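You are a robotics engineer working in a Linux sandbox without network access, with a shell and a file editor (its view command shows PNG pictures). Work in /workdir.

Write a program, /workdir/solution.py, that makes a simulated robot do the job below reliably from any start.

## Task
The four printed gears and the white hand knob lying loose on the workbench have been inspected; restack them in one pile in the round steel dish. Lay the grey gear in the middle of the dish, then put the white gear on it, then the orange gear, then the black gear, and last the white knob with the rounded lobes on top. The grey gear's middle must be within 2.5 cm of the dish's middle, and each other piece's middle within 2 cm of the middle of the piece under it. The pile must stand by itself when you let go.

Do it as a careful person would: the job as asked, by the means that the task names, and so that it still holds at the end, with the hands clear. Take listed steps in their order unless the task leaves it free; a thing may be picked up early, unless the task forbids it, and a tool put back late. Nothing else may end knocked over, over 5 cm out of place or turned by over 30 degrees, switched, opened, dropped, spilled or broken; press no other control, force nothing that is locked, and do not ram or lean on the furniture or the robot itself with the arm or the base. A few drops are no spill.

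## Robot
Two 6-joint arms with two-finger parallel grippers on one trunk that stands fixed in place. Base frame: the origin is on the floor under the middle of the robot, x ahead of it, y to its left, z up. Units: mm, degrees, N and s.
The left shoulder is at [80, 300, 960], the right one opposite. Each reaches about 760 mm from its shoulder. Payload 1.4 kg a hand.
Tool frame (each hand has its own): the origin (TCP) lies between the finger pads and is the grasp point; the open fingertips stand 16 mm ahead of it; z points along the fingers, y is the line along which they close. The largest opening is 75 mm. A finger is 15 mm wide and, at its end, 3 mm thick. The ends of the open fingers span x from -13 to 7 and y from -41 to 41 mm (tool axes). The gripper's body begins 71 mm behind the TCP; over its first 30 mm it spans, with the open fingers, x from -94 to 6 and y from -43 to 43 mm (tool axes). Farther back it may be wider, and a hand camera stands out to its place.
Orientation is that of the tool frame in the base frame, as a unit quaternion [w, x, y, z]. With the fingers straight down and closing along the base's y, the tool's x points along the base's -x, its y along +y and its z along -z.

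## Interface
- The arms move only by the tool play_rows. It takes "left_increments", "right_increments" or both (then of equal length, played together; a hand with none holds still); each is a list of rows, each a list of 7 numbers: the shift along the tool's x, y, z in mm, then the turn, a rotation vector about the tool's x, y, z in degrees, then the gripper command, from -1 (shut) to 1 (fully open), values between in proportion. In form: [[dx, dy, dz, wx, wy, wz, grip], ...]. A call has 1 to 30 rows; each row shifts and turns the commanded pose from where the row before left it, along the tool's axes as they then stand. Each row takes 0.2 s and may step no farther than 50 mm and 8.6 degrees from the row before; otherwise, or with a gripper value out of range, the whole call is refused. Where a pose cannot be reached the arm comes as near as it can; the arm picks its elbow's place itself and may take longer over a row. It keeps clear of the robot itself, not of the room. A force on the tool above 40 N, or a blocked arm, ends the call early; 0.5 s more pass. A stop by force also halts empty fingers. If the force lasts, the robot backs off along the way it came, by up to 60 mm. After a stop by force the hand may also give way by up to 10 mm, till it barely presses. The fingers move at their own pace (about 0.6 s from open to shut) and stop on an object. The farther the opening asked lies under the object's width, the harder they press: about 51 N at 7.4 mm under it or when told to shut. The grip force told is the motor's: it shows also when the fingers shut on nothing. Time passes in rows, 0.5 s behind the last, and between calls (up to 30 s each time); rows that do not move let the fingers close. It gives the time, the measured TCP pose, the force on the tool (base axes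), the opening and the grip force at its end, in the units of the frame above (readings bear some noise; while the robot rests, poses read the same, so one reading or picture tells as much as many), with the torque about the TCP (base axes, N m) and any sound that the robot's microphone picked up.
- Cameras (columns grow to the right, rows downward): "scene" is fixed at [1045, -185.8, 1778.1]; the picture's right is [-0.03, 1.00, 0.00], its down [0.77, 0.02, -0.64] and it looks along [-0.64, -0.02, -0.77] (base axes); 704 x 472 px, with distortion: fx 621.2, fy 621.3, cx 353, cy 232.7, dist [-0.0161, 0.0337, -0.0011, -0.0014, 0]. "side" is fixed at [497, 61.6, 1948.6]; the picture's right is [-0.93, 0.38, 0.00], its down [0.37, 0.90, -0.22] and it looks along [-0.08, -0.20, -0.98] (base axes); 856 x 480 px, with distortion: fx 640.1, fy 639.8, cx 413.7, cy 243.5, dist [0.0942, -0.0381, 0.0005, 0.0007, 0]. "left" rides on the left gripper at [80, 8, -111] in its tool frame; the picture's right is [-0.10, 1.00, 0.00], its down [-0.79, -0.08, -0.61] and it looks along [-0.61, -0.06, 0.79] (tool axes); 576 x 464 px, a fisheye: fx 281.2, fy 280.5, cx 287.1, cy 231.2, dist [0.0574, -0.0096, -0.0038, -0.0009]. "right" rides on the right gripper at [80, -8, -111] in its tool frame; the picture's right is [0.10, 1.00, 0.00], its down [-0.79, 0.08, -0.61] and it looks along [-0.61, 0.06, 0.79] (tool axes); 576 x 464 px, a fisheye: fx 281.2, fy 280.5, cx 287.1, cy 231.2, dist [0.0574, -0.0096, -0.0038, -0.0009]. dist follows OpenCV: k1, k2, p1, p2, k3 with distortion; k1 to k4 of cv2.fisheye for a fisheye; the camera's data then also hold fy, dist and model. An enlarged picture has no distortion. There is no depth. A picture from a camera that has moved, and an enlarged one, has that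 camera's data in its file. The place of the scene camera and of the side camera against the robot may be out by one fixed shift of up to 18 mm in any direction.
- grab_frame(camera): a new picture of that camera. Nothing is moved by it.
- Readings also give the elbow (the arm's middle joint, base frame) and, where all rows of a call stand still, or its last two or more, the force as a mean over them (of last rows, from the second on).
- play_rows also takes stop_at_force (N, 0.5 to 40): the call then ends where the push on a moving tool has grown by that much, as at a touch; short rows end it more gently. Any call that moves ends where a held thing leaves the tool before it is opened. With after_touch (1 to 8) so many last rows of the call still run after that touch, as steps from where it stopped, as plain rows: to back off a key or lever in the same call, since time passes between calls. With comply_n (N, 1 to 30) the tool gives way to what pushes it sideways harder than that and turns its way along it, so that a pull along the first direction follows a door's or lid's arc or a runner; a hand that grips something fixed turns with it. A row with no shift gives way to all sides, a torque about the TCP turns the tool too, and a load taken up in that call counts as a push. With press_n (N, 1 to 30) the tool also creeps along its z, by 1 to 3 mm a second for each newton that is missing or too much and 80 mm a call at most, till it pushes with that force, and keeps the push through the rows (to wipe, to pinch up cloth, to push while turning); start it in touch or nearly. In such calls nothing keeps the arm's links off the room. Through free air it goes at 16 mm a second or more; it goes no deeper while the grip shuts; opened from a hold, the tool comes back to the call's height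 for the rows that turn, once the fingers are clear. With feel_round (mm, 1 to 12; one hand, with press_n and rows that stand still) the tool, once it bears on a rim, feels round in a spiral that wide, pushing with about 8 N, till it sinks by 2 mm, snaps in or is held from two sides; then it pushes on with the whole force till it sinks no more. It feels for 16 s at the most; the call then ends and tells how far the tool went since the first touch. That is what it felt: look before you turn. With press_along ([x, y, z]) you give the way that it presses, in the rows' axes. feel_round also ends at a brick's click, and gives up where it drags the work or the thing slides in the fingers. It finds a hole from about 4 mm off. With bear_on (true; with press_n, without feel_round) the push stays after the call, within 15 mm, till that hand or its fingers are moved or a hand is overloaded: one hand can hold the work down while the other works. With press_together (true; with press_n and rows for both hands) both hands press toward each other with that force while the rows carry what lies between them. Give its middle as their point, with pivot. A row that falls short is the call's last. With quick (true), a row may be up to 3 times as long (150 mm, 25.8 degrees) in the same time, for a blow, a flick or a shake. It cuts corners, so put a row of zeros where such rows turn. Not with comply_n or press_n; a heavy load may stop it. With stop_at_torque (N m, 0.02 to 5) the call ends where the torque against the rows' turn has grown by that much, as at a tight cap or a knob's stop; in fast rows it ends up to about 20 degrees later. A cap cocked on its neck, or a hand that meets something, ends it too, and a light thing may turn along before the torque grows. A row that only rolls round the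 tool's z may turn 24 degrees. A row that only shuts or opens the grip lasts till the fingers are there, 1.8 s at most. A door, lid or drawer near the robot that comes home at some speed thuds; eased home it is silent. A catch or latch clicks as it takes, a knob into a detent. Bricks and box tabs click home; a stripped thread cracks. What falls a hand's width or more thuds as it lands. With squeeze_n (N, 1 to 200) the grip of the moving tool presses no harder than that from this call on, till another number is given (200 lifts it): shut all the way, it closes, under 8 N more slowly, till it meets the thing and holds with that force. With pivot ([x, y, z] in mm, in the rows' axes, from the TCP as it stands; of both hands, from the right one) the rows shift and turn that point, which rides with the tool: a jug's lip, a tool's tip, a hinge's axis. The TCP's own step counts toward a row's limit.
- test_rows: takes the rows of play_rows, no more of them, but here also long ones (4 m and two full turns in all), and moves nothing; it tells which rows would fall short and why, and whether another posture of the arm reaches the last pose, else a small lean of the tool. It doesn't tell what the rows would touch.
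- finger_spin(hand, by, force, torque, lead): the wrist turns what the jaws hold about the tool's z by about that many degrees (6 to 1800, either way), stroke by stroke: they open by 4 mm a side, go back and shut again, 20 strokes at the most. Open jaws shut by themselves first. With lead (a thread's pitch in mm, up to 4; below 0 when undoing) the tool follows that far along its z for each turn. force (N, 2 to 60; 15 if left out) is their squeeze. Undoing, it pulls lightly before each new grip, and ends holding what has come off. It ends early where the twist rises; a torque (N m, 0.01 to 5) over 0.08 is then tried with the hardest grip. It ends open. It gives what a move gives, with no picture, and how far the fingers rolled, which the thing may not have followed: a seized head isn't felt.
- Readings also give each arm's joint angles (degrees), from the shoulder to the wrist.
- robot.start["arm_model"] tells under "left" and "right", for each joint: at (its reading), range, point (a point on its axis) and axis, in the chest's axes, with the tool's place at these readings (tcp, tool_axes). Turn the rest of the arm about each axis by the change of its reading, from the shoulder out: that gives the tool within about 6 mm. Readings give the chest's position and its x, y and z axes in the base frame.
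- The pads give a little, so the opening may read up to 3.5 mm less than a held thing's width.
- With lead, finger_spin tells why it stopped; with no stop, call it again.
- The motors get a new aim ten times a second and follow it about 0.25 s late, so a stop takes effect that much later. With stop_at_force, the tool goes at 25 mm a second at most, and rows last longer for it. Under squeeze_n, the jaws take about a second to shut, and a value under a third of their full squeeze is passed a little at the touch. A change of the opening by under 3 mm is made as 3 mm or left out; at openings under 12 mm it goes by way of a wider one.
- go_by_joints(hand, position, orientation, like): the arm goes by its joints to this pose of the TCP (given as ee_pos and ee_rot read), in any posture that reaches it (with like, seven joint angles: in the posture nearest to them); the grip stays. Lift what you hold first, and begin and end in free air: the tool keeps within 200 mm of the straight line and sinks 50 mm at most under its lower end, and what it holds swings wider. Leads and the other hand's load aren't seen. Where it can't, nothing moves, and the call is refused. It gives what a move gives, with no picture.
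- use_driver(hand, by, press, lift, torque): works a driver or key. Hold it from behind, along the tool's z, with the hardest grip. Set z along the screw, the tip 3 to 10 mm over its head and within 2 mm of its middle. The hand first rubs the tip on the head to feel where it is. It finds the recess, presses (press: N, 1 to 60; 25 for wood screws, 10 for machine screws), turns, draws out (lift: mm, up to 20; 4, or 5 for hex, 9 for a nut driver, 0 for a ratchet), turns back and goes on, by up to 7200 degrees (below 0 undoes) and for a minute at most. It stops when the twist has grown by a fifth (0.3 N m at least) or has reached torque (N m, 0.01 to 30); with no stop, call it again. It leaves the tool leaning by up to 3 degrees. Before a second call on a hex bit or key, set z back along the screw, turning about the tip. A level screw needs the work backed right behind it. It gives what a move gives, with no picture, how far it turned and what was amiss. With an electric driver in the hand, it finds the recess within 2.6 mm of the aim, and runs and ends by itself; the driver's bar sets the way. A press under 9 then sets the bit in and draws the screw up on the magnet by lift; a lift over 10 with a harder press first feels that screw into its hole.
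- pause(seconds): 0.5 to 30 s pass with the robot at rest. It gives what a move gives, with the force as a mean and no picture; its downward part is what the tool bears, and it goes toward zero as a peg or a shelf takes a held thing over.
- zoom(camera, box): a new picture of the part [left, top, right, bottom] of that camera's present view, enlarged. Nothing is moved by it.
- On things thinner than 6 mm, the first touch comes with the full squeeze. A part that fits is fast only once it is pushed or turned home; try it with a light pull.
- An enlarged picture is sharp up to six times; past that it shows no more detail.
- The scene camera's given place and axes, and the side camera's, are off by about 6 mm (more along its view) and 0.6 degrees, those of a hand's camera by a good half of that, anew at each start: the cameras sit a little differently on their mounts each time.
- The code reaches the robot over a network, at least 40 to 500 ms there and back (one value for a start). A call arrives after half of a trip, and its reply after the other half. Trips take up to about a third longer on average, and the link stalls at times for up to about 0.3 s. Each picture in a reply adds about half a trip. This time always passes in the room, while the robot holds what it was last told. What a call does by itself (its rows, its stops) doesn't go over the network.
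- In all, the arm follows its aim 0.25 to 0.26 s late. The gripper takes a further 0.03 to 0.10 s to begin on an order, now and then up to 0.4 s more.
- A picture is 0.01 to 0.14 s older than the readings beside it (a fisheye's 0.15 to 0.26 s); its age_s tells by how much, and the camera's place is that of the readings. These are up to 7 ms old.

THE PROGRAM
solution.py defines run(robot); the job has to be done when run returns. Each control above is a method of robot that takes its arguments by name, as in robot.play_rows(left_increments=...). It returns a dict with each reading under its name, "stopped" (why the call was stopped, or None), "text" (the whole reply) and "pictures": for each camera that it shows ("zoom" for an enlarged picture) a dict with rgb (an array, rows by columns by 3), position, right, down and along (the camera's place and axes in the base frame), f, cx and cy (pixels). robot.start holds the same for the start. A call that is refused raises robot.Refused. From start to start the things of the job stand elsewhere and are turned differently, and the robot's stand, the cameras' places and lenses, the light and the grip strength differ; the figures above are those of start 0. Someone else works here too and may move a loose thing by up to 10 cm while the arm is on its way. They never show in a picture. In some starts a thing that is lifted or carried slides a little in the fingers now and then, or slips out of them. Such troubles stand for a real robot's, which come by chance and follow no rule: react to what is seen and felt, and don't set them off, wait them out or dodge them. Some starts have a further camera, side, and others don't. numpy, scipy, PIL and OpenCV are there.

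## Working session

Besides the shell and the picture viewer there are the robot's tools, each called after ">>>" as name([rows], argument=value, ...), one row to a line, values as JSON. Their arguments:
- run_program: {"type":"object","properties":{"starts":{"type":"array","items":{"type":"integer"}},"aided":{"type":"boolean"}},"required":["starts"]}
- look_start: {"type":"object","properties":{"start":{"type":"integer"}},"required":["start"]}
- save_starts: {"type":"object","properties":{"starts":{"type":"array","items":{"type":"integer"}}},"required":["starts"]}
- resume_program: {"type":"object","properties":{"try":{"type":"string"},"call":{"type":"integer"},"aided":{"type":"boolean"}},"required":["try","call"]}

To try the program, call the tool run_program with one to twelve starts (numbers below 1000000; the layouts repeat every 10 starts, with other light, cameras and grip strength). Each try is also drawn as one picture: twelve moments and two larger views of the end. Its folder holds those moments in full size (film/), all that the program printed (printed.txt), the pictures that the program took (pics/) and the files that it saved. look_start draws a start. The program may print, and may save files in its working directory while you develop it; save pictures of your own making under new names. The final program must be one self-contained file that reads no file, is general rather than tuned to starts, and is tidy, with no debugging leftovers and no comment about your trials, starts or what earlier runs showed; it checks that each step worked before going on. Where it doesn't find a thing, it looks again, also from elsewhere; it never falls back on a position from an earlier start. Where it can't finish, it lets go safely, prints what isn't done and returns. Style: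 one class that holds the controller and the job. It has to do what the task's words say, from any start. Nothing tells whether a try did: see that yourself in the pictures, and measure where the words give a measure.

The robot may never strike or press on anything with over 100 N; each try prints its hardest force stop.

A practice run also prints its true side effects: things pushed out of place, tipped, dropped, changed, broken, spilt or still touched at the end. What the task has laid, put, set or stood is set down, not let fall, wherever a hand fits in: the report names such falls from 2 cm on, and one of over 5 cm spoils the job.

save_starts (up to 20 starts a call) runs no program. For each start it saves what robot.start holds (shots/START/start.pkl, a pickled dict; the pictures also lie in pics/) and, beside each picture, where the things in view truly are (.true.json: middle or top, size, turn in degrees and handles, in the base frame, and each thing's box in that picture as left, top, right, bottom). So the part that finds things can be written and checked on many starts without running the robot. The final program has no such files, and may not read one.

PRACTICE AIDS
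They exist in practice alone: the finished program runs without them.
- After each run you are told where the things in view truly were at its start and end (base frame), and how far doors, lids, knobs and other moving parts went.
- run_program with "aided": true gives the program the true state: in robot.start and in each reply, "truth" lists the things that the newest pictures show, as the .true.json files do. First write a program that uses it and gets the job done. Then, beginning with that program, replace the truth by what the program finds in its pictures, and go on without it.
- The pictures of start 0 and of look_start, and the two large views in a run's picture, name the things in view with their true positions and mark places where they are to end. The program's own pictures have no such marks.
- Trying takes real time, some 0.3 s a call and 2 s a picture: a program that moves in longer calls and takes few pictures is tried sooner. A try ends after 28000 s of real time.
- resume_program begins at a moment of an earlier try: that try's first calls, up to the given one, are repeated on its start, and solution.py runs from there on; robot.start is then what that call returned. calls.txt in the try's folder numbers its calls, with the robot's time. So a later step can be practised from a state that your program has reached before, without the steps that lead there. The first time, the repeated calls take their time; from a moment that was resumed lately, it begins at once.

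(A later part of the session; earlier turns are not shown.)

View /workdir/v/sc0.png

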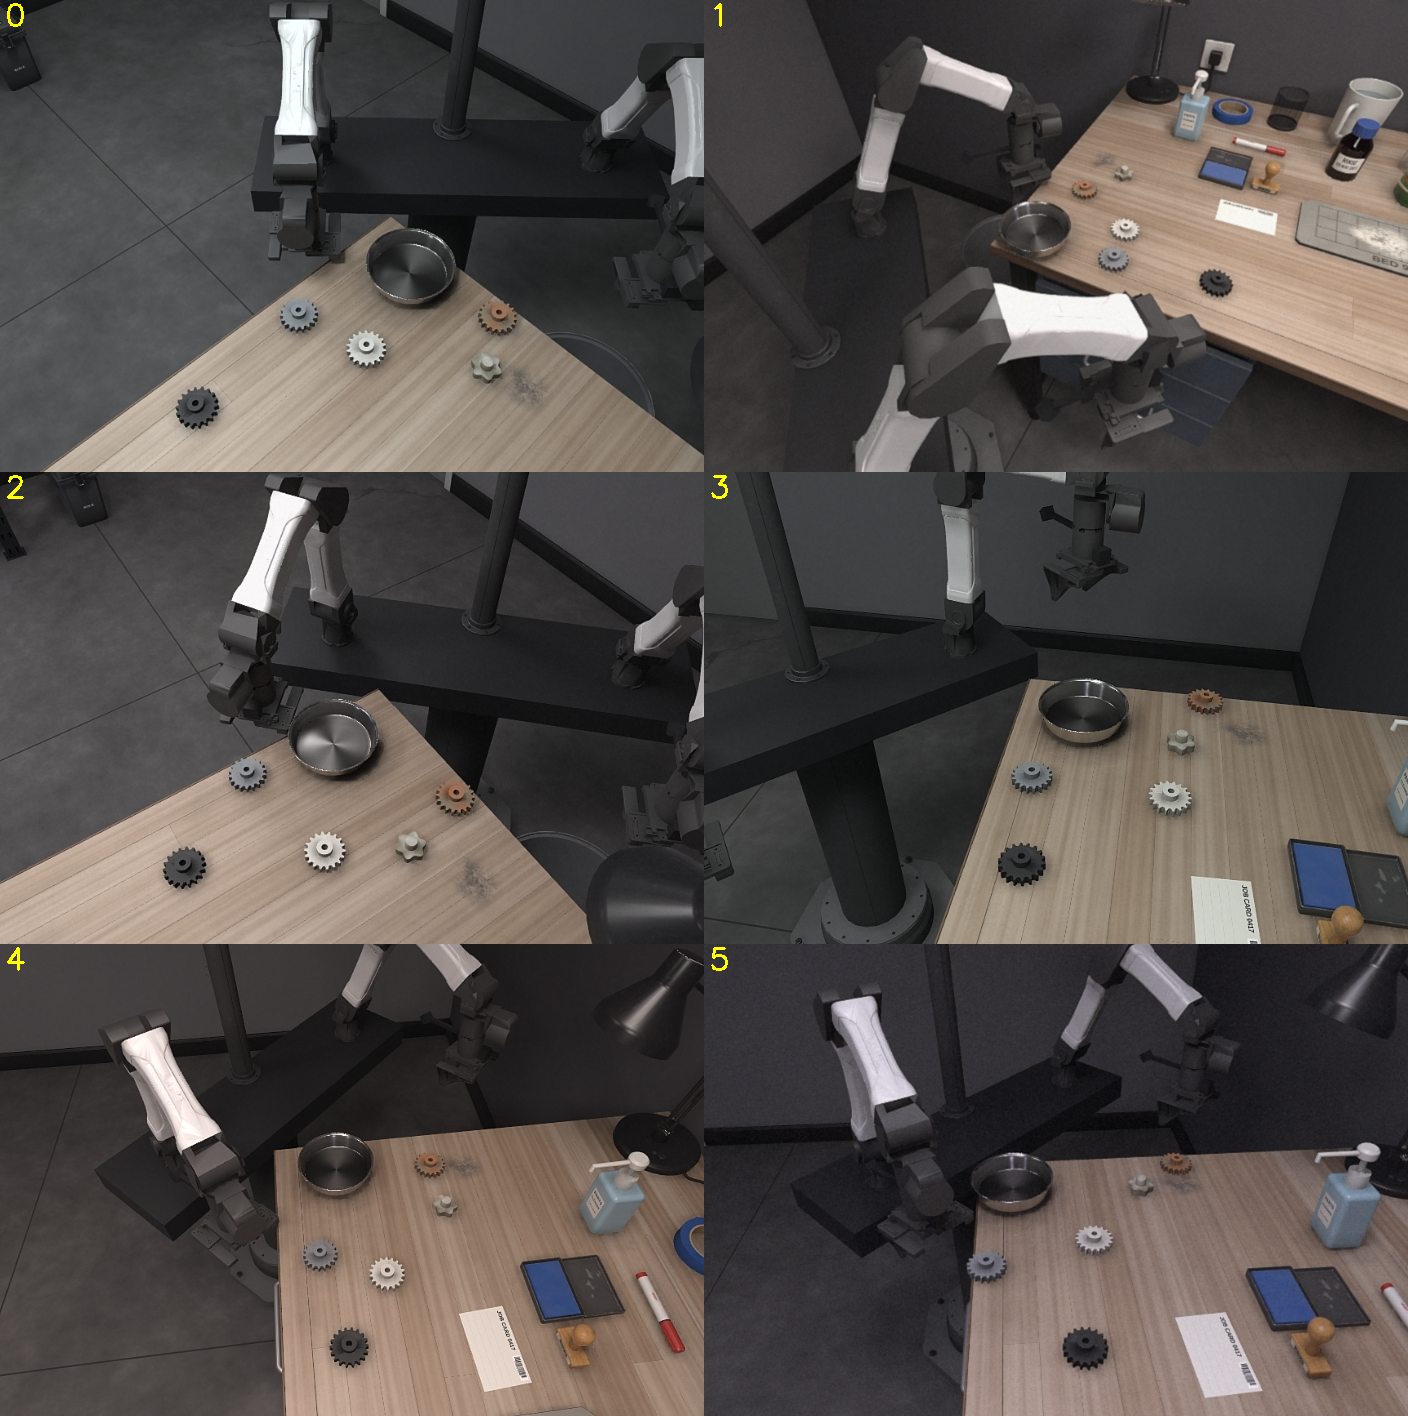

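View /workdir/v/sc1.png

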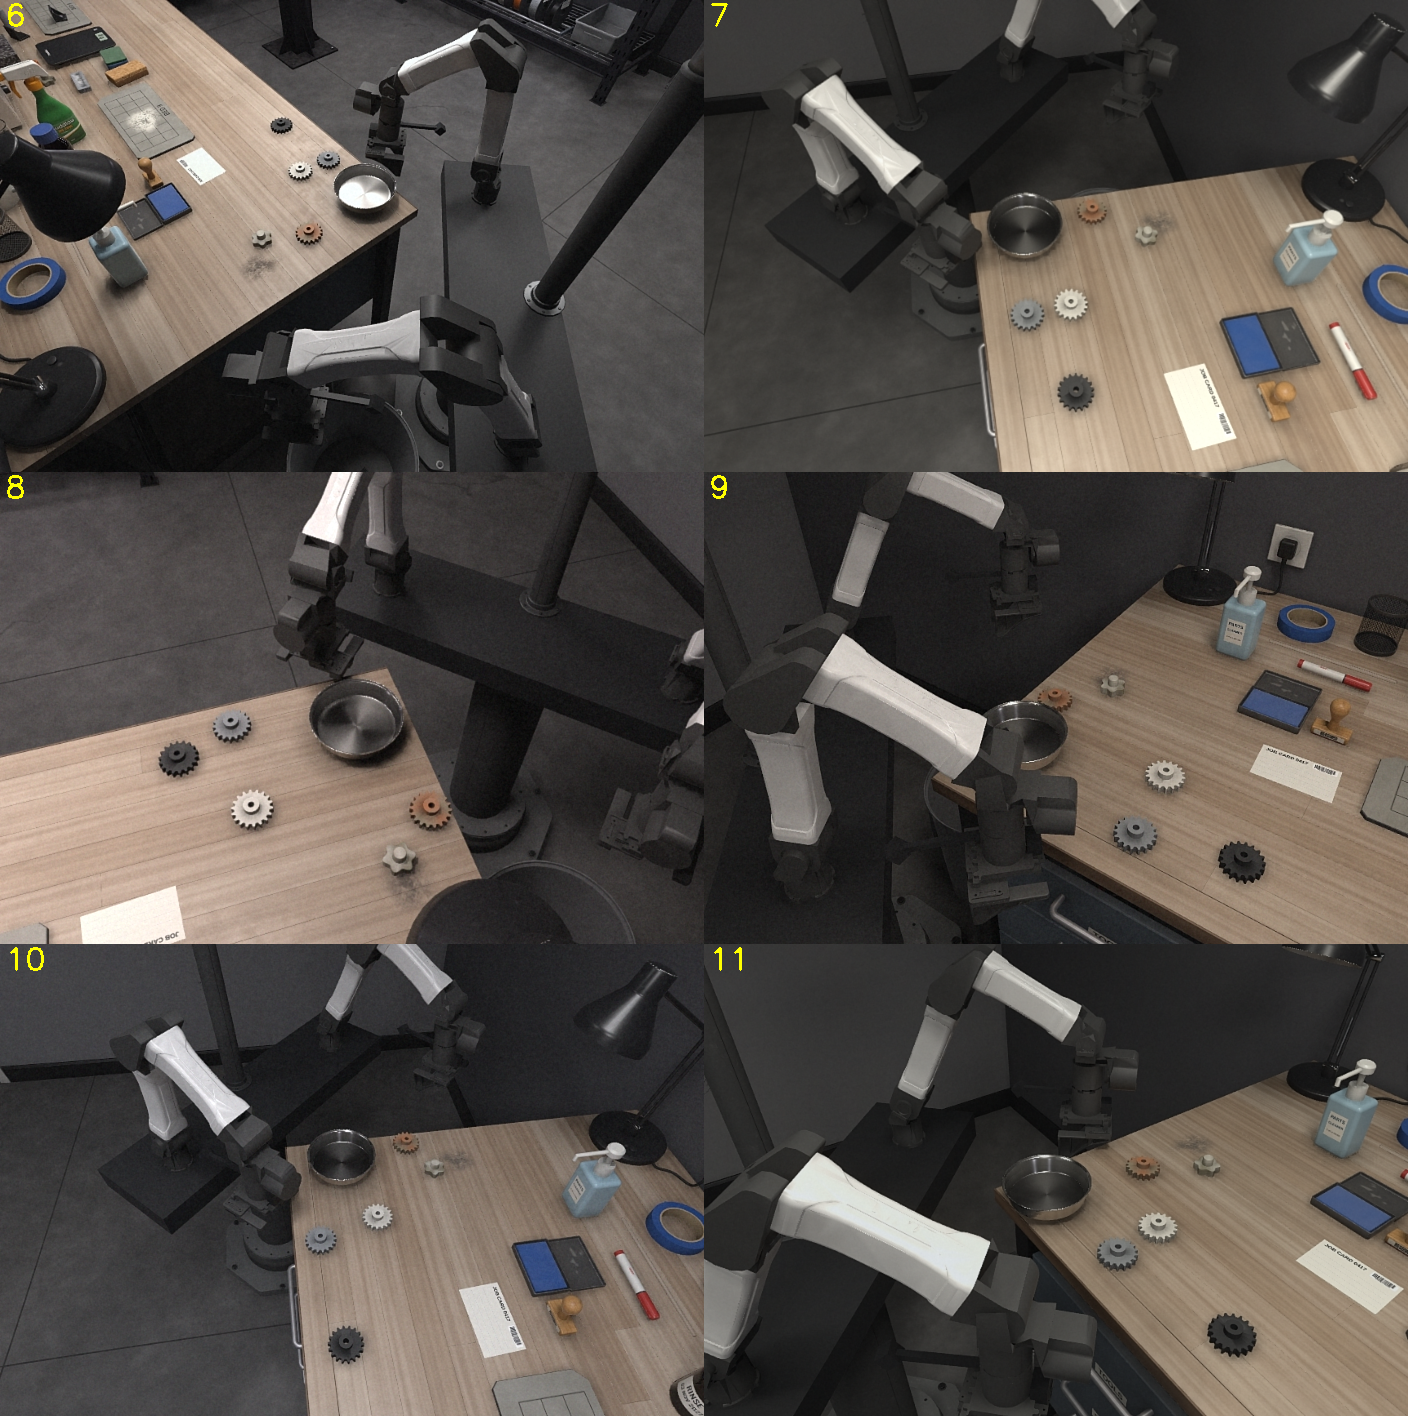

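View /workdir/v/sc2.png

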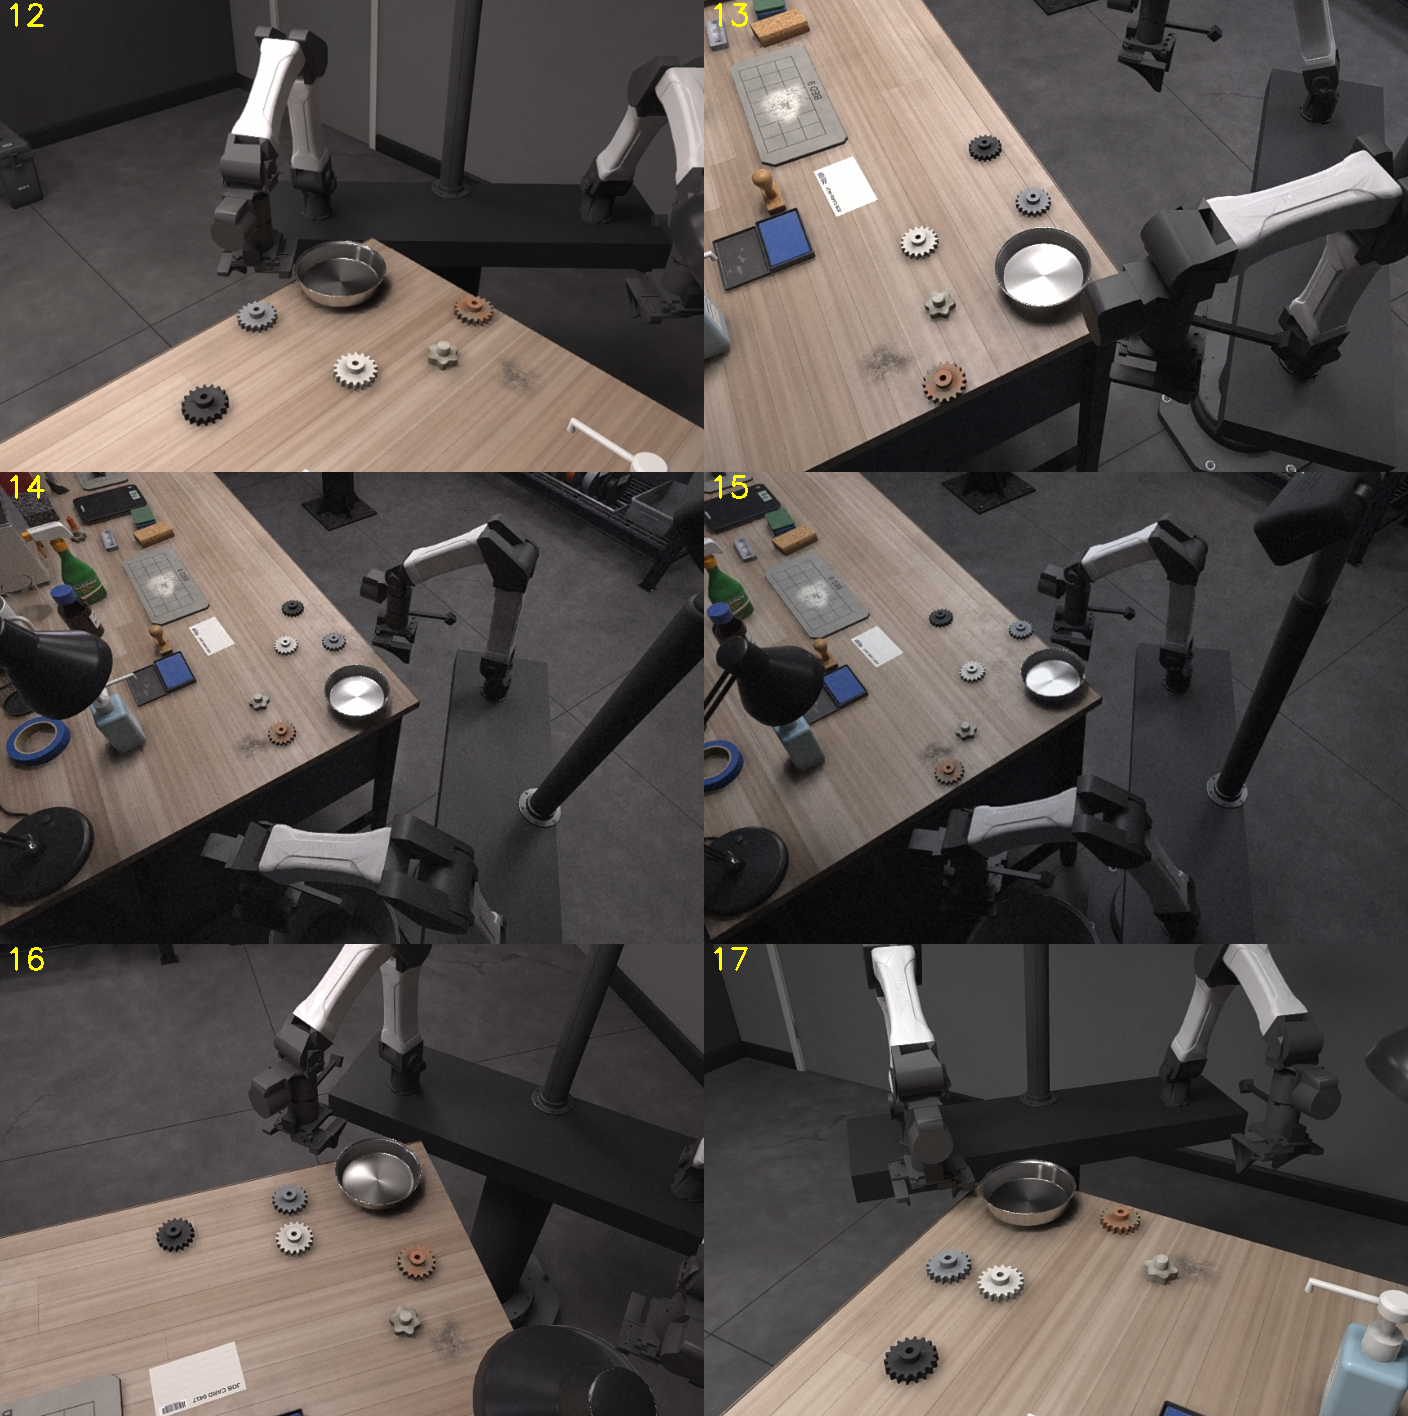

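```bash
cd /workdir; python3 -c "
import json,glob
for i in range(12):
    seen={}
    for c in ['scene','side','left','right']:
        for t in json.load(open(f'shots/{i}/pics/000_{c}.true.json'))['things']:
            if 'size' in t: seen.setdefault((t['name'],tuple(t['centre'])),[t,[]])[1].append(c[:2])
    print(i)
    for k,(t,c) in seen.items(): print('  ',k[0][-5:],k[1],t['size'],t['yaw'],t['foot_top_z'],c)
"
```

```text
0
    gear (505.0, -297.0, 931.0) [59.0, 60.0, 22.0] -49.0 [920.0, 942.0] ['sc', 'si', 'le', 'ri']
    dish (419.0, -115.0, 941.0) [150.0, 146.0, 42.0] 35.0 [920.0, 962.0] ['sc', 'si', 'le', 'ri']
    gear (565.0, -186.0, 931.0) [59.0, 60.0, 22.0] -4.0 [920.0, 942.0] ['sc', 'si', 'le', 'ri']
    gear (501.0, 27.0, 931.0) [59.0, 60.0, 22.0] -47.0 [920.0, 942.0] ['sc', 'si', 'le', 'ri']
    gear (669.0, -433.0, 931.0) [59.0, 60.0, 22.0] 29.0 [920.0, 942.0] ['sc', 'si', 'le', 'ri']
    knob (593.0, -1.0, 934.0) [48.0, 43.0, 28.0] -57.0 [920.0, 948.0] ['sc', 'si', 'le', 'ri']
1
    gear (544.0, -22.0, 931.0) [59.0, 60.0, 22.0] -89.0 [920.0, 942.0] ['sc', 'si', 'le', 'ri']
    dish (411.0, 88.0, 941.0) [150.0, 146.0, 42.0] -40.0 [920.0, 962.0] ['sc', 'si', 'le', 'ri']
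    gear (600.0, 47.0, 931.0) [59.0, 60.0, 22.0] 125.0 [920.0, 942.0] ['sc', 'si', 'le', 'ri']
    gear (565.0, 203.0, 931.0) [59.0, 60.0, 22.0] -109.0 [920.0, 942.0] ['sc', 'si', 'le', 'ri']
    gear (709.0, -140.0, 931.0) [59.0, 60.0, 22.0] -161.0 [920.0, 942.0] ['sc', 'si', 'le', 'ri']
    knob (680.0, 228.0, 934.0) [48.0, 43.0, 28.0] 175.0 [920.0, 948.0] ['sc', 'si', 'le', 'ri']
   river (675.0, 67.0, 719.0) [204.0, 34.0, 31.0] -47.0 [704.0, 735.0] ['sc', 'si', 'le', 'ri']
2
    gear (475.0, -361.0, 931.0) [59.0, 60.0, 22.0] -71.0 [920.0, 942.0] ['sc', 'si', 'le', 'ri']
    dish (391.0, -234.0, 941.0) [150.0, 146.0, 42.0] -123.0 [920.0, 962.0] ['sc', 'si', 'le', 'ri']
    gear (585.0, -205.0, 931.0) [59.0, 60.0, 22.0] 94.0 [920.0, 942.0] ['sc', 'si', 'le', 'ri']
    gear (453.0, -21.0, 931.0) [59.0, 60.0, 22.0] 11.0 [920.0, 942.0] ['sc', 'si', 'le', 'ri']
    gear (651.0, -403.0, 931.0) [59.0, 60.0, 22.0] -33.0 [920.0, 942.0] ['sc', 'si', 'le', 'ri']
    knob (553.0, -79.0, 934.0) [48.0, 43.0, 28.0] -6.0 [920.0, 948.0] ['sc', 'si', 'le', 'ri']
3
    gear (544.0, 165.0, 931.0) [59.0, 60.0, 22.0] 146.0 [920.0, 942.0] ['sc', 'si', 'le', 'ri']
    dish (479.0, 312.0, 941.0) [150.0, 146.0, 42.0] 57.0 [920.0, 962.0] ['sc', 'si', 'le', 'ri']
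    gear (697.0, 304.0, 931.0) [59.0, 60.0, 22.0] 139.0 [920.0, 942.0] ['sc', 'si', 'le', 'ri']
    gear (559.0, 523.0, 931.0) [59.0, 60.0, 22.0] 38.0 [920.0, 942.0] ['sc', 'si', 'le', 'ri']
    gear (672.0, 63.0, 931.0) [59.0, 60.0, 22.0] -78.0 [920.0, 942.0] ['sc', 'si', 'le', 'ri']
    knob (617.0, 406.0, 934.0) [48.0, 43.0, 28.0] 140.0 [920.0, 948.0] ['sc', 'si', 'le', 'ri']
4
    gear (487.0, -319.0, 931.0) [59.0, 60.0, 22.0] 99.0 [920.0, 942.0] ['sc', 'si', 'le', 'ri']
    dish (389.0, -151.0, 941.0) [150.0, 146.0, 42.0] 124.0 [920.0, 962.0] ['sc', 'si', 'le', 'ri']
    gear (605.0, -278.0, 931.0) [59.0, 60.0, 22.0] 102.0 [920.0, 942.0] ['sc', 'si', 'le', 'ri']
    gear (530.0, -21.0, 931.0) [59.0, 60.0, 22.0] -62.0 [920.0, 942.0] ['sc', 'si', 'le', 'ri']
    gear (631.0, -419.0, 931.0) [59.0, 60.0, 22.0] -46.0 [920.0, 942.0] ['sc', 'si', 'le', 'ri']
    knob (609.0, -91.0, 934.0) [48.0, 43.0, 28.0] -31.0 [920.0, 948.0] ['sc', 'si', 'le', 'ri']
5
    gear (465.0, -371.0, 931.0) [59.0, 60.0, 22.0] 54.0 [920.0, 942.0] ['sc', 'si', 'le', 'ri']
    dish (362.0, -208.0, 941.0) [150.0, 146.0, 42.0] -48.0 [920.0, 962.0] ['sc', 'si', 'le', 'ri']
    gear (556.0, -214.0, 931.0) [59.0, 60.0, 22.0] 75.0 [920.0, 942.0] ['sc', 'si', 'le', 'ri']
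    gear (545.0, 67.0, 931.0) [59.0, 60.0, 22.0] 126.0 [920.0, 942.0] ['sc', 'si', 'le', 'ri']
    gear (677.0, -390.0, 931.0) [59.0, 60.0, 22.0] 92.0 [920.0, 942.0] ['sc', 'si', 'le', 'ri']
    knob (533.0, -41.0, 934.0) [48.0, 43.0, 28.0] 25.0 [920.0, 948.0] ['sc', 'si', 'le', 'ri']
6
    gear (481.0, -325.0, 931.0) [59.0, 60.0, 22.0] -135.0 [920.0, 942.0] ['sc', 'si', 'le', 'ri']
    dish (375.0, -208.0, 941.0) [150.0, 146.0, 42.0] -137.0 [920.0, 962.0] ['sc', 'si', 'le', 'ri']
    gear (547.0, -275.0, 931.0) [59.0, 60.0, 22.0] -23.0 [920.0, 942.0] ['sc', 'si', 'le', 'ri']
    gear (491.0, -78.0, 931.0) [59.0, 60.0, 22.0] -6.0 [920.0, 942.0] ['sc', 'si', 'le', 'ri']
    gear (634.0, -455.0, 931.0) [59.0, 60.0, 22.0] 93.0 [920.0, 942.0] ['sc', 'si', 'le', 'ri']
    knob (594.0, -49.0, 934.0) [48.0, 43.0, 28.0] -132.0 [920.0, 948.0] ['sc', 'si', 'le', 'ri']
7
    gear (554.0, -305.0, 931.0) [59.0, 60.0, 22.0] -153.0 [920.0, 942.0] ['sc', 'si', 'le', 'ri']
    dish (443.0, -159.0, 941.0) [150.0, 146.0, 42.0] -54.0 [920.0, 962.0] ['sc', 'si', 'le', 'ri']
    gear (609.0, -244.0, 931.0) [59.0, 60.0, 22.0] -46.0 [920.0, 942.0] ['sc', 'si', 'le', 'ri']
    gear (527.0, -36.0, 931.0) [59.0, 60.0, 22.0] 112.0 [920.0, 942.0] ['sc', 'si', 'le', 'ri']
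    gear (704.0, -374.0, 931.0) [59.0, 60.0, 22.0] 157.0 [920.0, 942.0] ['sc', 'si', 'le', 'ri']
    knob (651.0, -28.0, 934.0) [48.0, 43.0, 28.0] 47.0 [920.0, 948.0] ['sc', 'si', 'le', 'ri']
8
    gear (553.0, -346.0, 931.0) [59.0, 60.0, 22.0] 123.0 [920.0, 942.0] ['sc', 'si', 'le', 'ri']
    dish (461.0, -165.0, 941.0) [150.0, 146.0, 42.0] -56.0 [920.0, 962.0] ['sc', 'si', 'le', 'ri']
    gear (665.0, -231.0, 931.0) [59.0, 60.0, 22.0] 93.0 [920.0, 942.0] ['sc', 'si', 'le', 'ri']
    gear (542.0, 2.0, 931.0) [59.0, 60.0, 22.0] 49.0 [920.0, 942.0] ['sc', 'si', 'le', 'ri']
    gear (645.0, -383.0, 931.0) [59.0, 60.0, 22.0] 76.0 [920.0, 942.0] ['sc', 'si', 'le', 'ri']
    knob (634.0, -6.0, 934.0) [48.0, 43.0, 28.0] 129.0 [920.0, 948.0] ['sc', 'si', 'le', 'ri']
9
    gear (524.0, -353.0, 931.0) [59.0, 60.0, 22.0] -23.0 [920.0, 942.0] ['sc', 'si', 'le', 'ri']
    dish (392.0, -142.0, 941.0) [150.0, 146.0, 42.0] 45.0 [920.0, 962.0] ['sc', 'si', 'le', 'ri']
    gear (602.0, -252.0, 931.0) [59.0, 60.0, 22.0] -71.0 [920.0, 942.0] ['sc', 'si', 'le', 'ri']
    gear (468.0, -33.0, 931.0) [59.0, 60.0, 22.0] 137.0 [920.0, 942.0] ['sc', 'si', 'le', 'ri']
    gear (654.0, -425.0, 931.0) [59.0, 60.0, 22.0] 111.0 [920.0, 942.0] ['sc', 'si', 'le', 'ri']
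    knob (580.0, -16.0, 934.0) [48.0, 43.0, 28.0] 10.0 [920.0, 948.0] ['sc', 'si', 'le', 'ri']
   liers (494.0, -286.0, 712.0) [173.0, 40.0, 16.0] -40.0 [702.0, 721.0] ['sc', 'si', 'le', 'ri']
10
    gear (505.0, -297.0, 931.0) [59.0, 60.0, 22.0] -49.0 [920.0, 942.0] ['sc', 'si', 'le', 'ri']
    dish (419.0, -115.0, 941.0) [150.0, 146.0, 42.0] 35.0 [920.0, 962.0] ['sc', 'si', 'le', 'ri']
    gear (565.0, -186.0, 931.0) [59.0, 60.0, 22.0] -4.0 [920.0, 942.0] ['sc', 'si', 'le', 'ri']
    gear (501.0, 27.0, 931.0) [59.0, 60.0, 22.0] -47.0 [920.0, 942.0] ['sc', 'si', 'le', 'ri']
    gear (669.0, -433.0, 931.0) [59.0, 60.0, 22.0] 29.0 [920.0, 942.0] ['sc', 'si', 'le', 'ri']
    knob (593.0, -1.0, 934.0) [48.0, 43.0, 28.0] -57.0 [920.0, 948.0] ['sc', 'si', 'le', 'ri']
11
    gear (544.0, -22.0, 931.0) [59.0, 60.0, 22.0] -89.0 [920.0, 942.0] ['sc', 'si', 'le', 'ri']
    dish (411.0, 88.0, 941.0) [150.0, 146.0, 42.0] -40.0 [920.0, 962.0] ['sc', 'si', 'le', 'ri']
    gear (600.0, 47.0, 931.0) [59.0, 60.0, 22.0] 125.0 [920.0, 942.0] ['sc', 'si', 'le', 'ri']
    gear (565.0, 203.0, 931.0) [59.0, 60.0, 22.0] -109.0 [920.0, 942.0] ['sc', 'si', 'le', 'ri']
    gear (709.0, -140.0, 931.0) [59.0, 60.0, 22.0] -161.0 [920.0, 942.0] ['sc', 'si', 'le', 'ri']
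    knob (680.0, 228.0, 934.0) [48.0, 43.0, 28.0] 175.0 [920.0, 948.0] ['sc', 'si', 'le', 'ri']
   river (675.0, 67.0, 719.0) [204.0, 34.0, 31.0] -47.0 [704.0, 735.0] ['sc', 'si', 'le', 'ri']
```

```bash
cd /workdir; cat > kin.py <<'E'
import numpy as np, pickle
from scipy.spatial.transform import Rotation as Rot
from scipy.optimize import least_squares
class Arm:
    def __init__(s,m,chest=(0,0,960)):
        k=[0,1,3,4,5,6]
        s.q0=np.radians(np.array(m['at'])[k]); s.rng=np.radians(np.array(m['range'])[k])
        s.pt=np.array(m['point'])[k]+chest; s.ax=np.array(m['axis'])[k]; s.ax/=np.linalg.norm(s.ax,axis=1)[:,None]
        s.tcp=np.array(m['tcp'])+chest; s.R=Rot.from_matrix(np.array(m['tool_axes']).T).as_matrix()
    def fk(s,q):
        R=np.eye(3);t=np.zeros(3)
        Rs=Rot.from_rotvec(s.ax*(q-s.q0)[:,None]).as_matrix()
        for i in range(6):
            t=t+R@(s.pt[i]-Rs[i]@s.pt[i]);R=R@Rs[i]
        return R@s.tcp+t,R@s.R
    def ik(s,p,R,q=None,m=2):
        def f(q):
            a,b=s.fk(q);return np.r_[a-p,200*Rot.from_matrix(b@R.T).as_rotvec()]
        r=least_squares(f,s.q0 if q is None else q,bounds=(s.rng[:,0]+np.radians(m),s.rng[:,1]-np.radians(m)),max_nfev=60)
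        return r.x,np.linalg.norm(r.fun)
def tool(az,tilt):
    return Rot.from_euler('z',az,degrees=True).as_matrix()@Rot.from_euler('y',-tilt,degrees=True).as_matrix()@np.diag([-1.,1,-1])
if __name__=='__main__':
    A=Arm(pickle.load(open('shots/0/start.pkl','rb'))['arm_model']['right'])
    for tilt in [-50,-40,-30,-15,0,15,25,35,45,50,55,60]:
        row=[]
        for az in [0,15,30,45,60,90,110,130]:
            best=None
            for r in range(720,300,-10):
                q,e=A.ik(np.array([60+r,-300,942.]),tool(az,tilt))
                if e<1: best=r;break
            row.append(best)
        print(tilt,row)
E
python3 kin.py
cat > solution.py <<'E'
import numpy as np, cv2, pickle
from scipy.spatial.transform import Rotation as Rot
def tool(az,tilt):
    return Rot.from_euler('z',az,degrees=True).as_matrix()@Rot.from_euler('y',-tilt,degrees=True).as_matrix()@np.diag([-1.,1,-1])
def pose(r,h):
    q=r[h+'_ee_rot'];return np.array(r[h+'_ee_pos']),Rot.from_quat([*q[1:],q[0]]).as_matrix()
def rows(p0,R0,p1,R1,g,step=25,ang=5):
    w=Rot.from_matrix(R0.T@R1).as_rotvec()
    n=int(max(1,np.ceil(np.linalg.norm(p1-p0)/step),np.ceil(np.degrees(np.linalg.norm(w))/ang)))
    out=[];R=R0
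    for i in range(n):
        out.append([*(R.T@(p1-p0)/n),*np.degrees(w/n),g]);R=R@Rot.from_rotvec(w/n).as_matrix()
    return [[float(x) for x in r] for r in out]
def run(robot):
    s=robot.start
    print([k for k in dir(robot) if not k.startswith('_')])
    print(s['truth'])
    for cam,box in [('scene',[330,320,410,380]),('scene',[450,340,530,400]),('scene',[350,215,470,315]),('side',[285,235,355,295]),('side',[310,350,380,410]),('side',[360,210,480,330])]:
        r=robot.zoom(camera=cam,box=box)
        print({k:(v if k!='rgb' else v.shape) for k,v in r['pictures']['zoom'].items()},list(r), r['text'])
    h='right'
    p,R=pose(s,h)
    def show(r,t):
        print(t,r['clock'],r[h+'_ee_pos'],r[h+'_ee_rot'],r[h+'_ft_force'],r[h+'_joint angles'],r[h+'_finger_gap'],r['stopped'],list(r['pictures']))
    for i in range(3):
        r=robot.play_rows(right_increments=[[0,0,0,0,0,0,1]]);show(r,'zero')
    print(r['text'])
    for p1,R1 in [(p+[0,0,160],R),(np.array([520,-200,1030.]),tool(12,25)),(np.array([550,-190,985.]),tool(12,30))]:
        rw=rows(p,R,p1,R1,1)
        print(robot.test_rows(right_increments=rw))
        r=robot.play_rows(right_increments=rw);p,R=p1,R1;print(p,Rot.from_matrix(R).as_quat());show(r,'mv')
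        r=robot.play_rows(right_increments=[[0,0,0,0,0,0,1]]);show(r,'zero')
        r=robot.grab_frame(camera='right');print(r['text'])
    robot.grab_frame(camera='scene');robot.grab_frame(camera='side')
    r=robot.zoom(camera='right',box=[170,120,400,320]);print({k:(v if k!='rgb' else v.shape) for k,v in r['pictures']['zoom'].items()})
    r=robot.play_rows(right_increments=[[0,0,0,0,0,0,-1]]);show(r,'shut')
    r=robot.grab_frame(camera='right')
E
```

```text
-50 [None, None, None, None, None, 400, 560, 390]
-40 [None, None, None, None, None, 430, 550, 400]
-30 [None, None, None, None, None, 440, 530, 380]
-15 [None, 310, 320, 340, 380, 450, 510, 310]
0 [420, 420, 420, 430, 440, 460, 470, None]
15 [500, 500, 500, 490, 480, 450, 430, None]
25 [550, 540, 540, 530, 510, 450, 380, None]
35 [590, 590, 580, 560, 530, 430, None, None]
45 [640, 630, 620, 590, 560, 410, None, None]
50 [660, 650, 640, 610, 570, 380, None, None]
55 [680, 670, 660, 630, 580, None, None, None]
60 [700, 690, 670, 640, 590, None, None, None]
```

>>> run_program(starts=[0], aided=true)

```text
start 0: the program ran to its end; ended at 15 s after 26 calls; force stops 0; side effects: none; picture: runs/002_start0/film.png
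truly, at the start (base frame, mm): printed gear middle [505.0, -297.0, 931.0], turned -49.0 degrees; scrap dish middle [419.0, -115.0, 941.0], turned 35.0 degrees; printed gear middle [565.0, -186.0, 931.0], turned -4.0 degrees; printed gear middle [501.0, 27.0, 931.0], turned -47.0 degrees; printed gear middle [669.0, -433.0, 931.0], turned 29.0 degrees; printed knob middle [593.0, -1.0, 934.0], turned -57.0 degrees; top bench drawer middle [631.0, -260.0, 743.0], slid to 0.0 (shut 0.0, open 380.0); middle bench drawer middle [631.0, -260.0, 603.0], slid to 0.0 (shut 0.0, open 380.0)
truly, at the end (base frame, mm): printed gear middle [505.0, -297.0, 931.0], turned -49.0 degrees; scrap dish middle [419.0, -115.0, 941.0], turned 35.0 degrees; printed gear middle [565.0, -186.0, 931.0], turned -4.0 degrees; printed gear middle [501.0, 27.0, 931.0], turned -47.0 degrees; printed gear middle [669.0, -433.0, 931.0], turned 29.0 degrees; printed knob middle [593.0, -1.0, 934.0], turned -57.0 degrees; job card middle [849.0, -240.0, 920.0], turned -42.0 degrees; ink pad middle [905.0, -71.0, 928.0], turned -45.0 degrees; rubber stamp middle [948.0, -170.0, 959.0], turned -45.0 degrees; bottle of parts cleaner middle [891.0, 99.0, 988.0], turned -45.0 degrees
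truly, parts that move: top bench drawer slides from 0 (shut) to 380 (open) mm: 0 at the start, 0 to 0 on the way, 0 at the end; middle bench drawer slides from 0 (shut) to 380 (open) mm: 0 at the start, 0 to 0 on the way, 0 at the end
8.9, 89.8, 0.7] 75.0 None []
zero 10.2 [516.0, -200.1, 1020.0] [0.214, -0.099, 0.971, 0.026] [-6.1, -1.3, -3.3] [12.2, 33.3, 0.0, 52.9, 68.9, 89.8, 0.7] 75.0 None []
taken
{'stopped': None, 'text': 'every row is in reach', 'every row is in reach': '', 'truth': [{'name': 'printed gear', 'centre': [505.0, -297.0, 931.0], 'size': [59.0, 60.0, 22.0], 'yaw': -49.0, 'tilt': 0, 'foot_top_z': [920.0, 942.0]}, {'name': 'scrap dish', 'centre': [419.0, -115.0, 941.0], 'size': [150.0, 146.0, 42.0], 'yaw': 35.0, 'tilt': 0, 'foot_top_z': [920.0, 962.0]}, {'name': 'printed gear', 'centre': [565.0, -186.0, 931.0], 'size': [59.0, 60.0, 22.0], 'yaw': -4.0, 'tilt': 0, 'foot_top_z': [920.0, 942.0]}, {'name': 'printed gear', 'centre': [501.0, 27.0, 931.0], 'size': [59.0, 60.0, 22.0], 'yaw': -47.0, 'tilt': 0, 'foot_top_z': [920.0, 942.0]}, {'name': 'printed gear', 'centre': [669.0, -433.0, 931.0], 'size': [59.0, 60.0, 22.0], 'yaw': 29.0, 'tilt': 0, 'foot_top_z': [920.0, 942.0]}, {'name': 'printed knob', 'centre': [593.0, -1.0, 934.0], 'size': [48.0, 43.0, 28.0], 'yaw': -57.0, 'tilt': 0, 'foot_top_z': [920.0, 948.0]}, {'name': 'top bench drawer', 'centre': [631.0, -260.0, 743.0], 'handles': [[497.0, -394.0, 785.0]], 'moves': 'slides', 'axis': [-0.71, -0.71, 0.0], 'now': 0.0, 'shut_open': [0.0, 380.0]}, {'name': 'job card', 'centre': [849.0, -240.0, 920.0], 'size': [127.0, 76.0, 0.0], 'yaw': -42.0, 'tilt': 0, 'foot_top_z': [920.0, 920.0]}, {'name': 'ink pad', 'centre': [905.0, -71.0, 928.0], 'size': [110.0, 144.0, 16.0], 'yaw': -45.0, 'tilt': 0, 'foot_top_z': [920.0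, 936.0]}, {'name': 'rubber stamp', 'centre': [948.0, -170.0, 959.0], 'size': [62.0, 32.0, 78.0], 'yaw': -45.0, 'tilt': 0, 'foot_top_z': [920.0, 998.0], 'handles': [[948.0, -170.0, 981.0]]}], 'pictures': {}}
[ 550. -190.  985.] [-0.10096674  0.96063438  0.02705396  0.25740121]
mv 11.8 [550.1, -190.6, 978.9] [0.262, -0.099, 0.959, 0.027] [2.3, 1.0, 2.7] [12.7, 33.9, 0.0, 63.3, 52.2, 90.4, 0.7] 75.0 None []
zero 12.6 [550.1, -190.4, 978.8] [0.262, -0.1, 0.959, 0.027] [0.1, -0.2, 1.8] [12.7, 33.9, 0.0, 63.3, 52.2, 90.4, 0.7] 75.0 None []
taken
{'position': array([ 429.5, -223.9, 1033.3]), 'right': array([-0.2851,  0.9573, -0.048 ]), 'down': array([0.345 , 0.1492, 0.9267]), 'along': array([ 0.8942,  0.2476, -0.3728]), 'f': 639.8, 'cx': 293.7, 'cy': 318.0, 'age_s': 0.193, 'rgb': (576, 576, 3)}
shut 14.5 [550.0, -190.3, 978.5] [0.262, -0.099, 0.959, 0.027] [0.2, 0.1, 1.4] [12.7, 33.9, 0.0, 63.4, 52.2, 90.4, 0.7] 0.0 None []
```

```bash
cd /workdir/runs/002_start0; ls -R . | head -70; cut -c1-330 printed.txt; cat calls.txt | cut -c1-150
```

```text
.:
calls.txt
film
film.png
pics
printed.txt
solution.py

./film:
00_0s.png
01_0s.png
02_6s.png
03_6s.png
04_6s.png
05_12s.png
06_12s.png
07_13s.png
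08_13s.png
09_13s.png
10_15s.png
11_15s.png

./pics:
000_left.json
000_left.png
000_right.json
000_right.png
000_scene.json
000_scene.png
000_side.json
000_side.png
001_zoom.json
001_zoom.png
002_zoom.json
002_zoom.png
003_zoom.json
003_zoom.png
004_zoom.json
004_zoom.png
005_zoom.json
005_zoom.png
006_zoom.json
006_zoom.png
014_right.json
014_right.png
018_right.json
018_right.png
023_right.json
023_right.png
024_scene.json
024_scene.png
025_side.json
025_side.png
026_zoom.json
026_zoom.png
028_right.json
028_right.png
['Refused', 'start']
[{'name': 'printed gear', 'centre': [505.0, -297.0, 931.0], 'size': [59.0, 60.0, 22.0], 'yaw': -49.0, 'tilt': 0, 'foot_top_z': [920.0, 942.0]}, {'name': 'scrap dish', 'centre': [419.0, -115.0, 941.0], 'size': [150.0, 146.0, 42.0], 'yaw': 35.0, 'tilt': 0, 'foot_top_z': [920.0, 962.0]}, {'name': 'printed gear', 'centre': [565.0, -
{'position': array([1045. , -185.8, 1778.1]), 'right': array([-0.0275,  0.9996,  0.    ]), 'down': array([ 0.7685,  0.0211, -0.6395]), 'along': array([-0.6392, -0.0176, -0.7688]), 'f': 4890.7, 'cx': 217.4, 'cy': -687.9, 'age_s': 0.091, 'rgb': (474, 704, 3)} ['stopped', 'text', '7.87 times; it has an f, cx and cy of its own', 'tr
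{'position': array([1045. , -185.8, 1778.1]), 'right': array([-0.0275,  0.9996,  0.    ]), 'down': array([ 0.7685,  0.0211, -0.6395]), 'along': array([-0.6392, -0.0176, -0.7688]), 'f': 4870.9, 'cx': -725.7, 'cy': -842.8, 'age_s': 0.072, 'rgb': (474, 704, 3)} ['stopped', 'text', '7.84 times; it has an f, cx and cy of its own', 't
{'position': array([1045. , -185.8, 1778.1]), 'right': array([-0.0275,  0.9996,  0.    ]), 'down': array([ 0.7685,  0.0211, -0.6395]), 'along': array([-0.6392, -0.0176, -0.7688]), 'f': 2936.1, 'cx': 82.1, 'cy': 83.7, 'age_s': 0.109, 'rgb': (474, 704, 3)} ['stopped', 'text', '4.73 times; it has an f, cx and cy of its own', 'truth
{'position': array([ 497. ,   61.6, 1948.6]), 'right': array([-0.9268,  0.3756,  0.    ]), 'down': array([ 0.3666,  0.9045, -0.2178]), 'along': array([-0.0818, -0.2018, -0.976 ]), 'f': 5117.4, 'cx': 1175.0, 'cy': 67.7, 'age_s': 0.099, 'rgb': (479, 856, 3)} ['stopped', 'text', '7.99 times; it has an f, cx and cy of its own', 'tru
{'position': array([ 497. ,   61.6, 1948.6]), 'right': array([-0.9268,  0.3756,  0.    ]), 'down': array([ 0.3666,  0.9045, -0.2178]), 'along': array([-0.0818, -0.2018, -0.976 ]), 'f': 5159.1, 'cx': 978.9, 'cy': -854.8, 'age_s': 0.07, 'rgb': (479, 856, 3)} ['stopped', 'text', '8.06 times; it has an f, cx and cy of its own', 'tru
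{'position': array([ 497. ,   61.6, 1948.6]), 'right': array([-0.9268,  0.3756,  0.    ]), 'down': array([ 0.3666,  0.9045, -0.2178]), 'along': array([-0.0818, -0.2018, -0.976 ]), 'f': 2558.7, 'cx': 402.7, 'cy': 133.9, 'age_s': 0.06, 'rgb': (479, 856, 3)} ['stopped', 'text', '4.00 times; it has an f, cx and cy of its own', 'trut
zero 1.9 [306.2, -299.7, 884.2] [0.003, -0.001, 1.0, 0.003] [0.7, -0.7, -0.3] [-0.1, 7.9, 0.0, 118.4, 53.5, 89.7, -0.2] 75.0 None []
zero 2.7 [306.2, -299.7, 884.2] [0.003, -0.001, 1.0, 0.003] [0.7, -0.2, -0.5] [-0.1, 7.9, 0.0, 118.4, 53.5, 89.7, -0.2] 75.0 None []
zero 3.5 [306.2, -299.7, 884.2] [0.003, -0.001, 1.0, 0.003] [-0.2, -0.4, 0.2] [-0.1, 7.9, 0.0, 118.4, 53.5, 89.7, -0.2] 75.0 None []
clock: 3.5
left_ee_pos: [396.6, 299.2, 886.0]
left_ee_rot: [-0.001, 0.005, 1.0, 0.003]
left_ft_force: [0.9, 0.0, -1.2]
left_mean force: [-0.33, -0.23, -0.13]
left_moment: [-0.02, 0.02, -0.03]
left_finger_gap: 75.0
left_finger_force: 0.1
left_joint angles: [0.3, 26.7, 0.0, 93.1, 60.3, 90.4, -0.3]
left_elbow: [199.1, 298.9, 1195.9]
right_ee_pos: [306.2, -299.7, 884.2]
right_ee_rot: [0.003, -0.001, 1.0, 0.003]
right_ft_force: [-0.2, -0.4, 0.2]
right_mean force: [-0.03, -0.2, -0.26]
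right_moment: [0.0, -0.02, -0.01]
right_finger_gap: 75.0
right_finger_force: 0.0
right_joint angles: [-0.1, 7.9, 0.0, 118.4, 53.5, 89.7, -0.2]
right_elbow: [116.0, -299.8, 1220.9]
right joints allow a turn about the tool's z of: [120.0, -120.0]
chest position: [0.1, 0.0, 960.1]
chest axes: [[1.0, 0.0, 0.0], [0.0, 1.0, 0.0], [0.0, 0.0, 1.0]]
{'stopped': None, 'text': 'right hand would fall short: row 7 (row 7: joint 4 at its end (1 is at the shoulder); short by 10.0 mm and 0.0 degrees; no clear posture reaches the last pose from here; it does with the tool turned by [11.0, -11.0, 0.0] degrees about the base axes)', 'right hand would fall short': 'row 7 (row 7: joint
[ 306.2 -299.7 1044.2] [-0.00099999  0.9999905   0.00299997  0.00299997]
mv 5.7 [307.7, -299.3, 1035.1] [0.005, -0.001, 1.0, 0.003] [-2.4, -1.0, -1.1] [0.0, 4.9, 0.0, 86.8, 87.7, 89.7, -0.1] 75.0 None []
zero 6.5 [307.9, -299.2, 1035.0] [0.005, -0.001, 1.0, 0.003] [-3.5, 0.2, -1.8] [0.0, 4.9, 0.0, 86.8, 87.7, 89.7, -0.1] 75.0 None []
taken
{'stopped': None, 'text': 'every row is in reach', 'every row is in reach': '', 'truth': [{'name': 'printed gear', 'centre': [505.0, -297.0, 931.0], 'size': [59.0, 60.0, 22.0], 'yaw': -49.0, 'tilt': 0, 'foot_top_z': [920.0, 942.0]}, {'name': 'scrap dish', 'centre': [419.0, -115.0, 941.0], 'size': [150.0, 146.0, 42.0], 'yaw': 35.
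[ 520. -200. 1030.] [-0.10205072  0.97094776  0.0226241   0.21525394]
mv 9.4 [516.0, -200.1, 1020.0] [0.214, -0.099, 0.971, 0.026] [-8.3, -2.4, -4.7] [12.2, 33.3, 0.0, 52.9, 68.9, 89.8, 0.7] 75.0 None []
zero 10.2 [516.0, -200.1, 1020.0] [0.214, -0.099, 0.971, 0.026] [-6.1, -1.3, -3.3] [12.2, 33.3, 0.0, 52.9, 68.9, 89.8, 0.7] 75.0 None []
taken
{'stopped': None, 'text': 'every row is in reach', 'every row is in reach': '', 'truth': [{'name': 'printed gear', 'centre': [505.0, -297.0, 931.0], 'size': [59.0, 60.0, 22.0], 'yaw': -49.0, 'tilt': 0, 'foot_top_z': [920.0, 942.0]}, {'name': 'scrap dish', 'centre': [419.0, -115.0, 941.0], 'size': [150.0, 146.0, 42.0], 'yaw': 35.
[ 550. -190.  985.] [-0.10096674  0.96063438  0.02705396  0.25740121]
mv 11.8 [550.1, -190.6, 978.9] [0.262, -0.099, 0.959, 0.027] [2.3, 1.0, 2.7] [12.7, 33.9, 0.0, 63.3, 52.2, 90.4, 0.7] 75.0 None []
zero 12.6 [550.1, -190.4, 978.8] [0.262, -0.1, 0.959, 0.027] [0.1, -0.2, 1.8] [12.7, 33.9, 0.0, 63.3, 52.2, 90.4, 0.7] 75.0 None []
taken
{'position': array([ 429.5, -223.9, 1033.3]), 'right': array([-0.2851,  0.9573, -0.048 ]), 'down': array([0.345 , 0.1492, 0.9267]), 'along': array([ 0.8942,  0.2476, -0.3728]), 'f': 639.8, 'cx': 293.7, 'cy': 318.0, 'age_s': 0.193, 'rgb': (576, 576, 3)}
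shut 14.5 [550.0, -190.3, 978.5] [0.262, -0.099, 0.959, 0.027] [0.2, 0.1, 1.4] [12.7, 33.9, 0.0, 63.4, 52.2, 90.4, 0.7] 0.0 None []
1 0.1 s zoom
2 0.3 s zoom
3 0.5 s zoom
4 0.7 s zoom
5 0.8 s zoom
6 1.0 s zoom
7 1.9 s play_rows
8 2.7 s play_rows
9 3.5 s play_rows
10 3.7 s test_rows
11 5.7 s play_rows
12 6.5 s play_rows
13 6.6 s grab_frame
14 6.8 s test_rows
15 9.4 s play_rows
16 10.2 s play_rows
17 10.3 s grab_frame
18 10.5 s test_rows
19 11.8 s play_rows
20 12.6 s play_rows
21 12.7 s grab_frame
22 12.9 s grab_frame
23 13.0 s grab_frame
24 13.2 s zoom
25 14.5 s play_rows
26 14.6 s grab_frame
```

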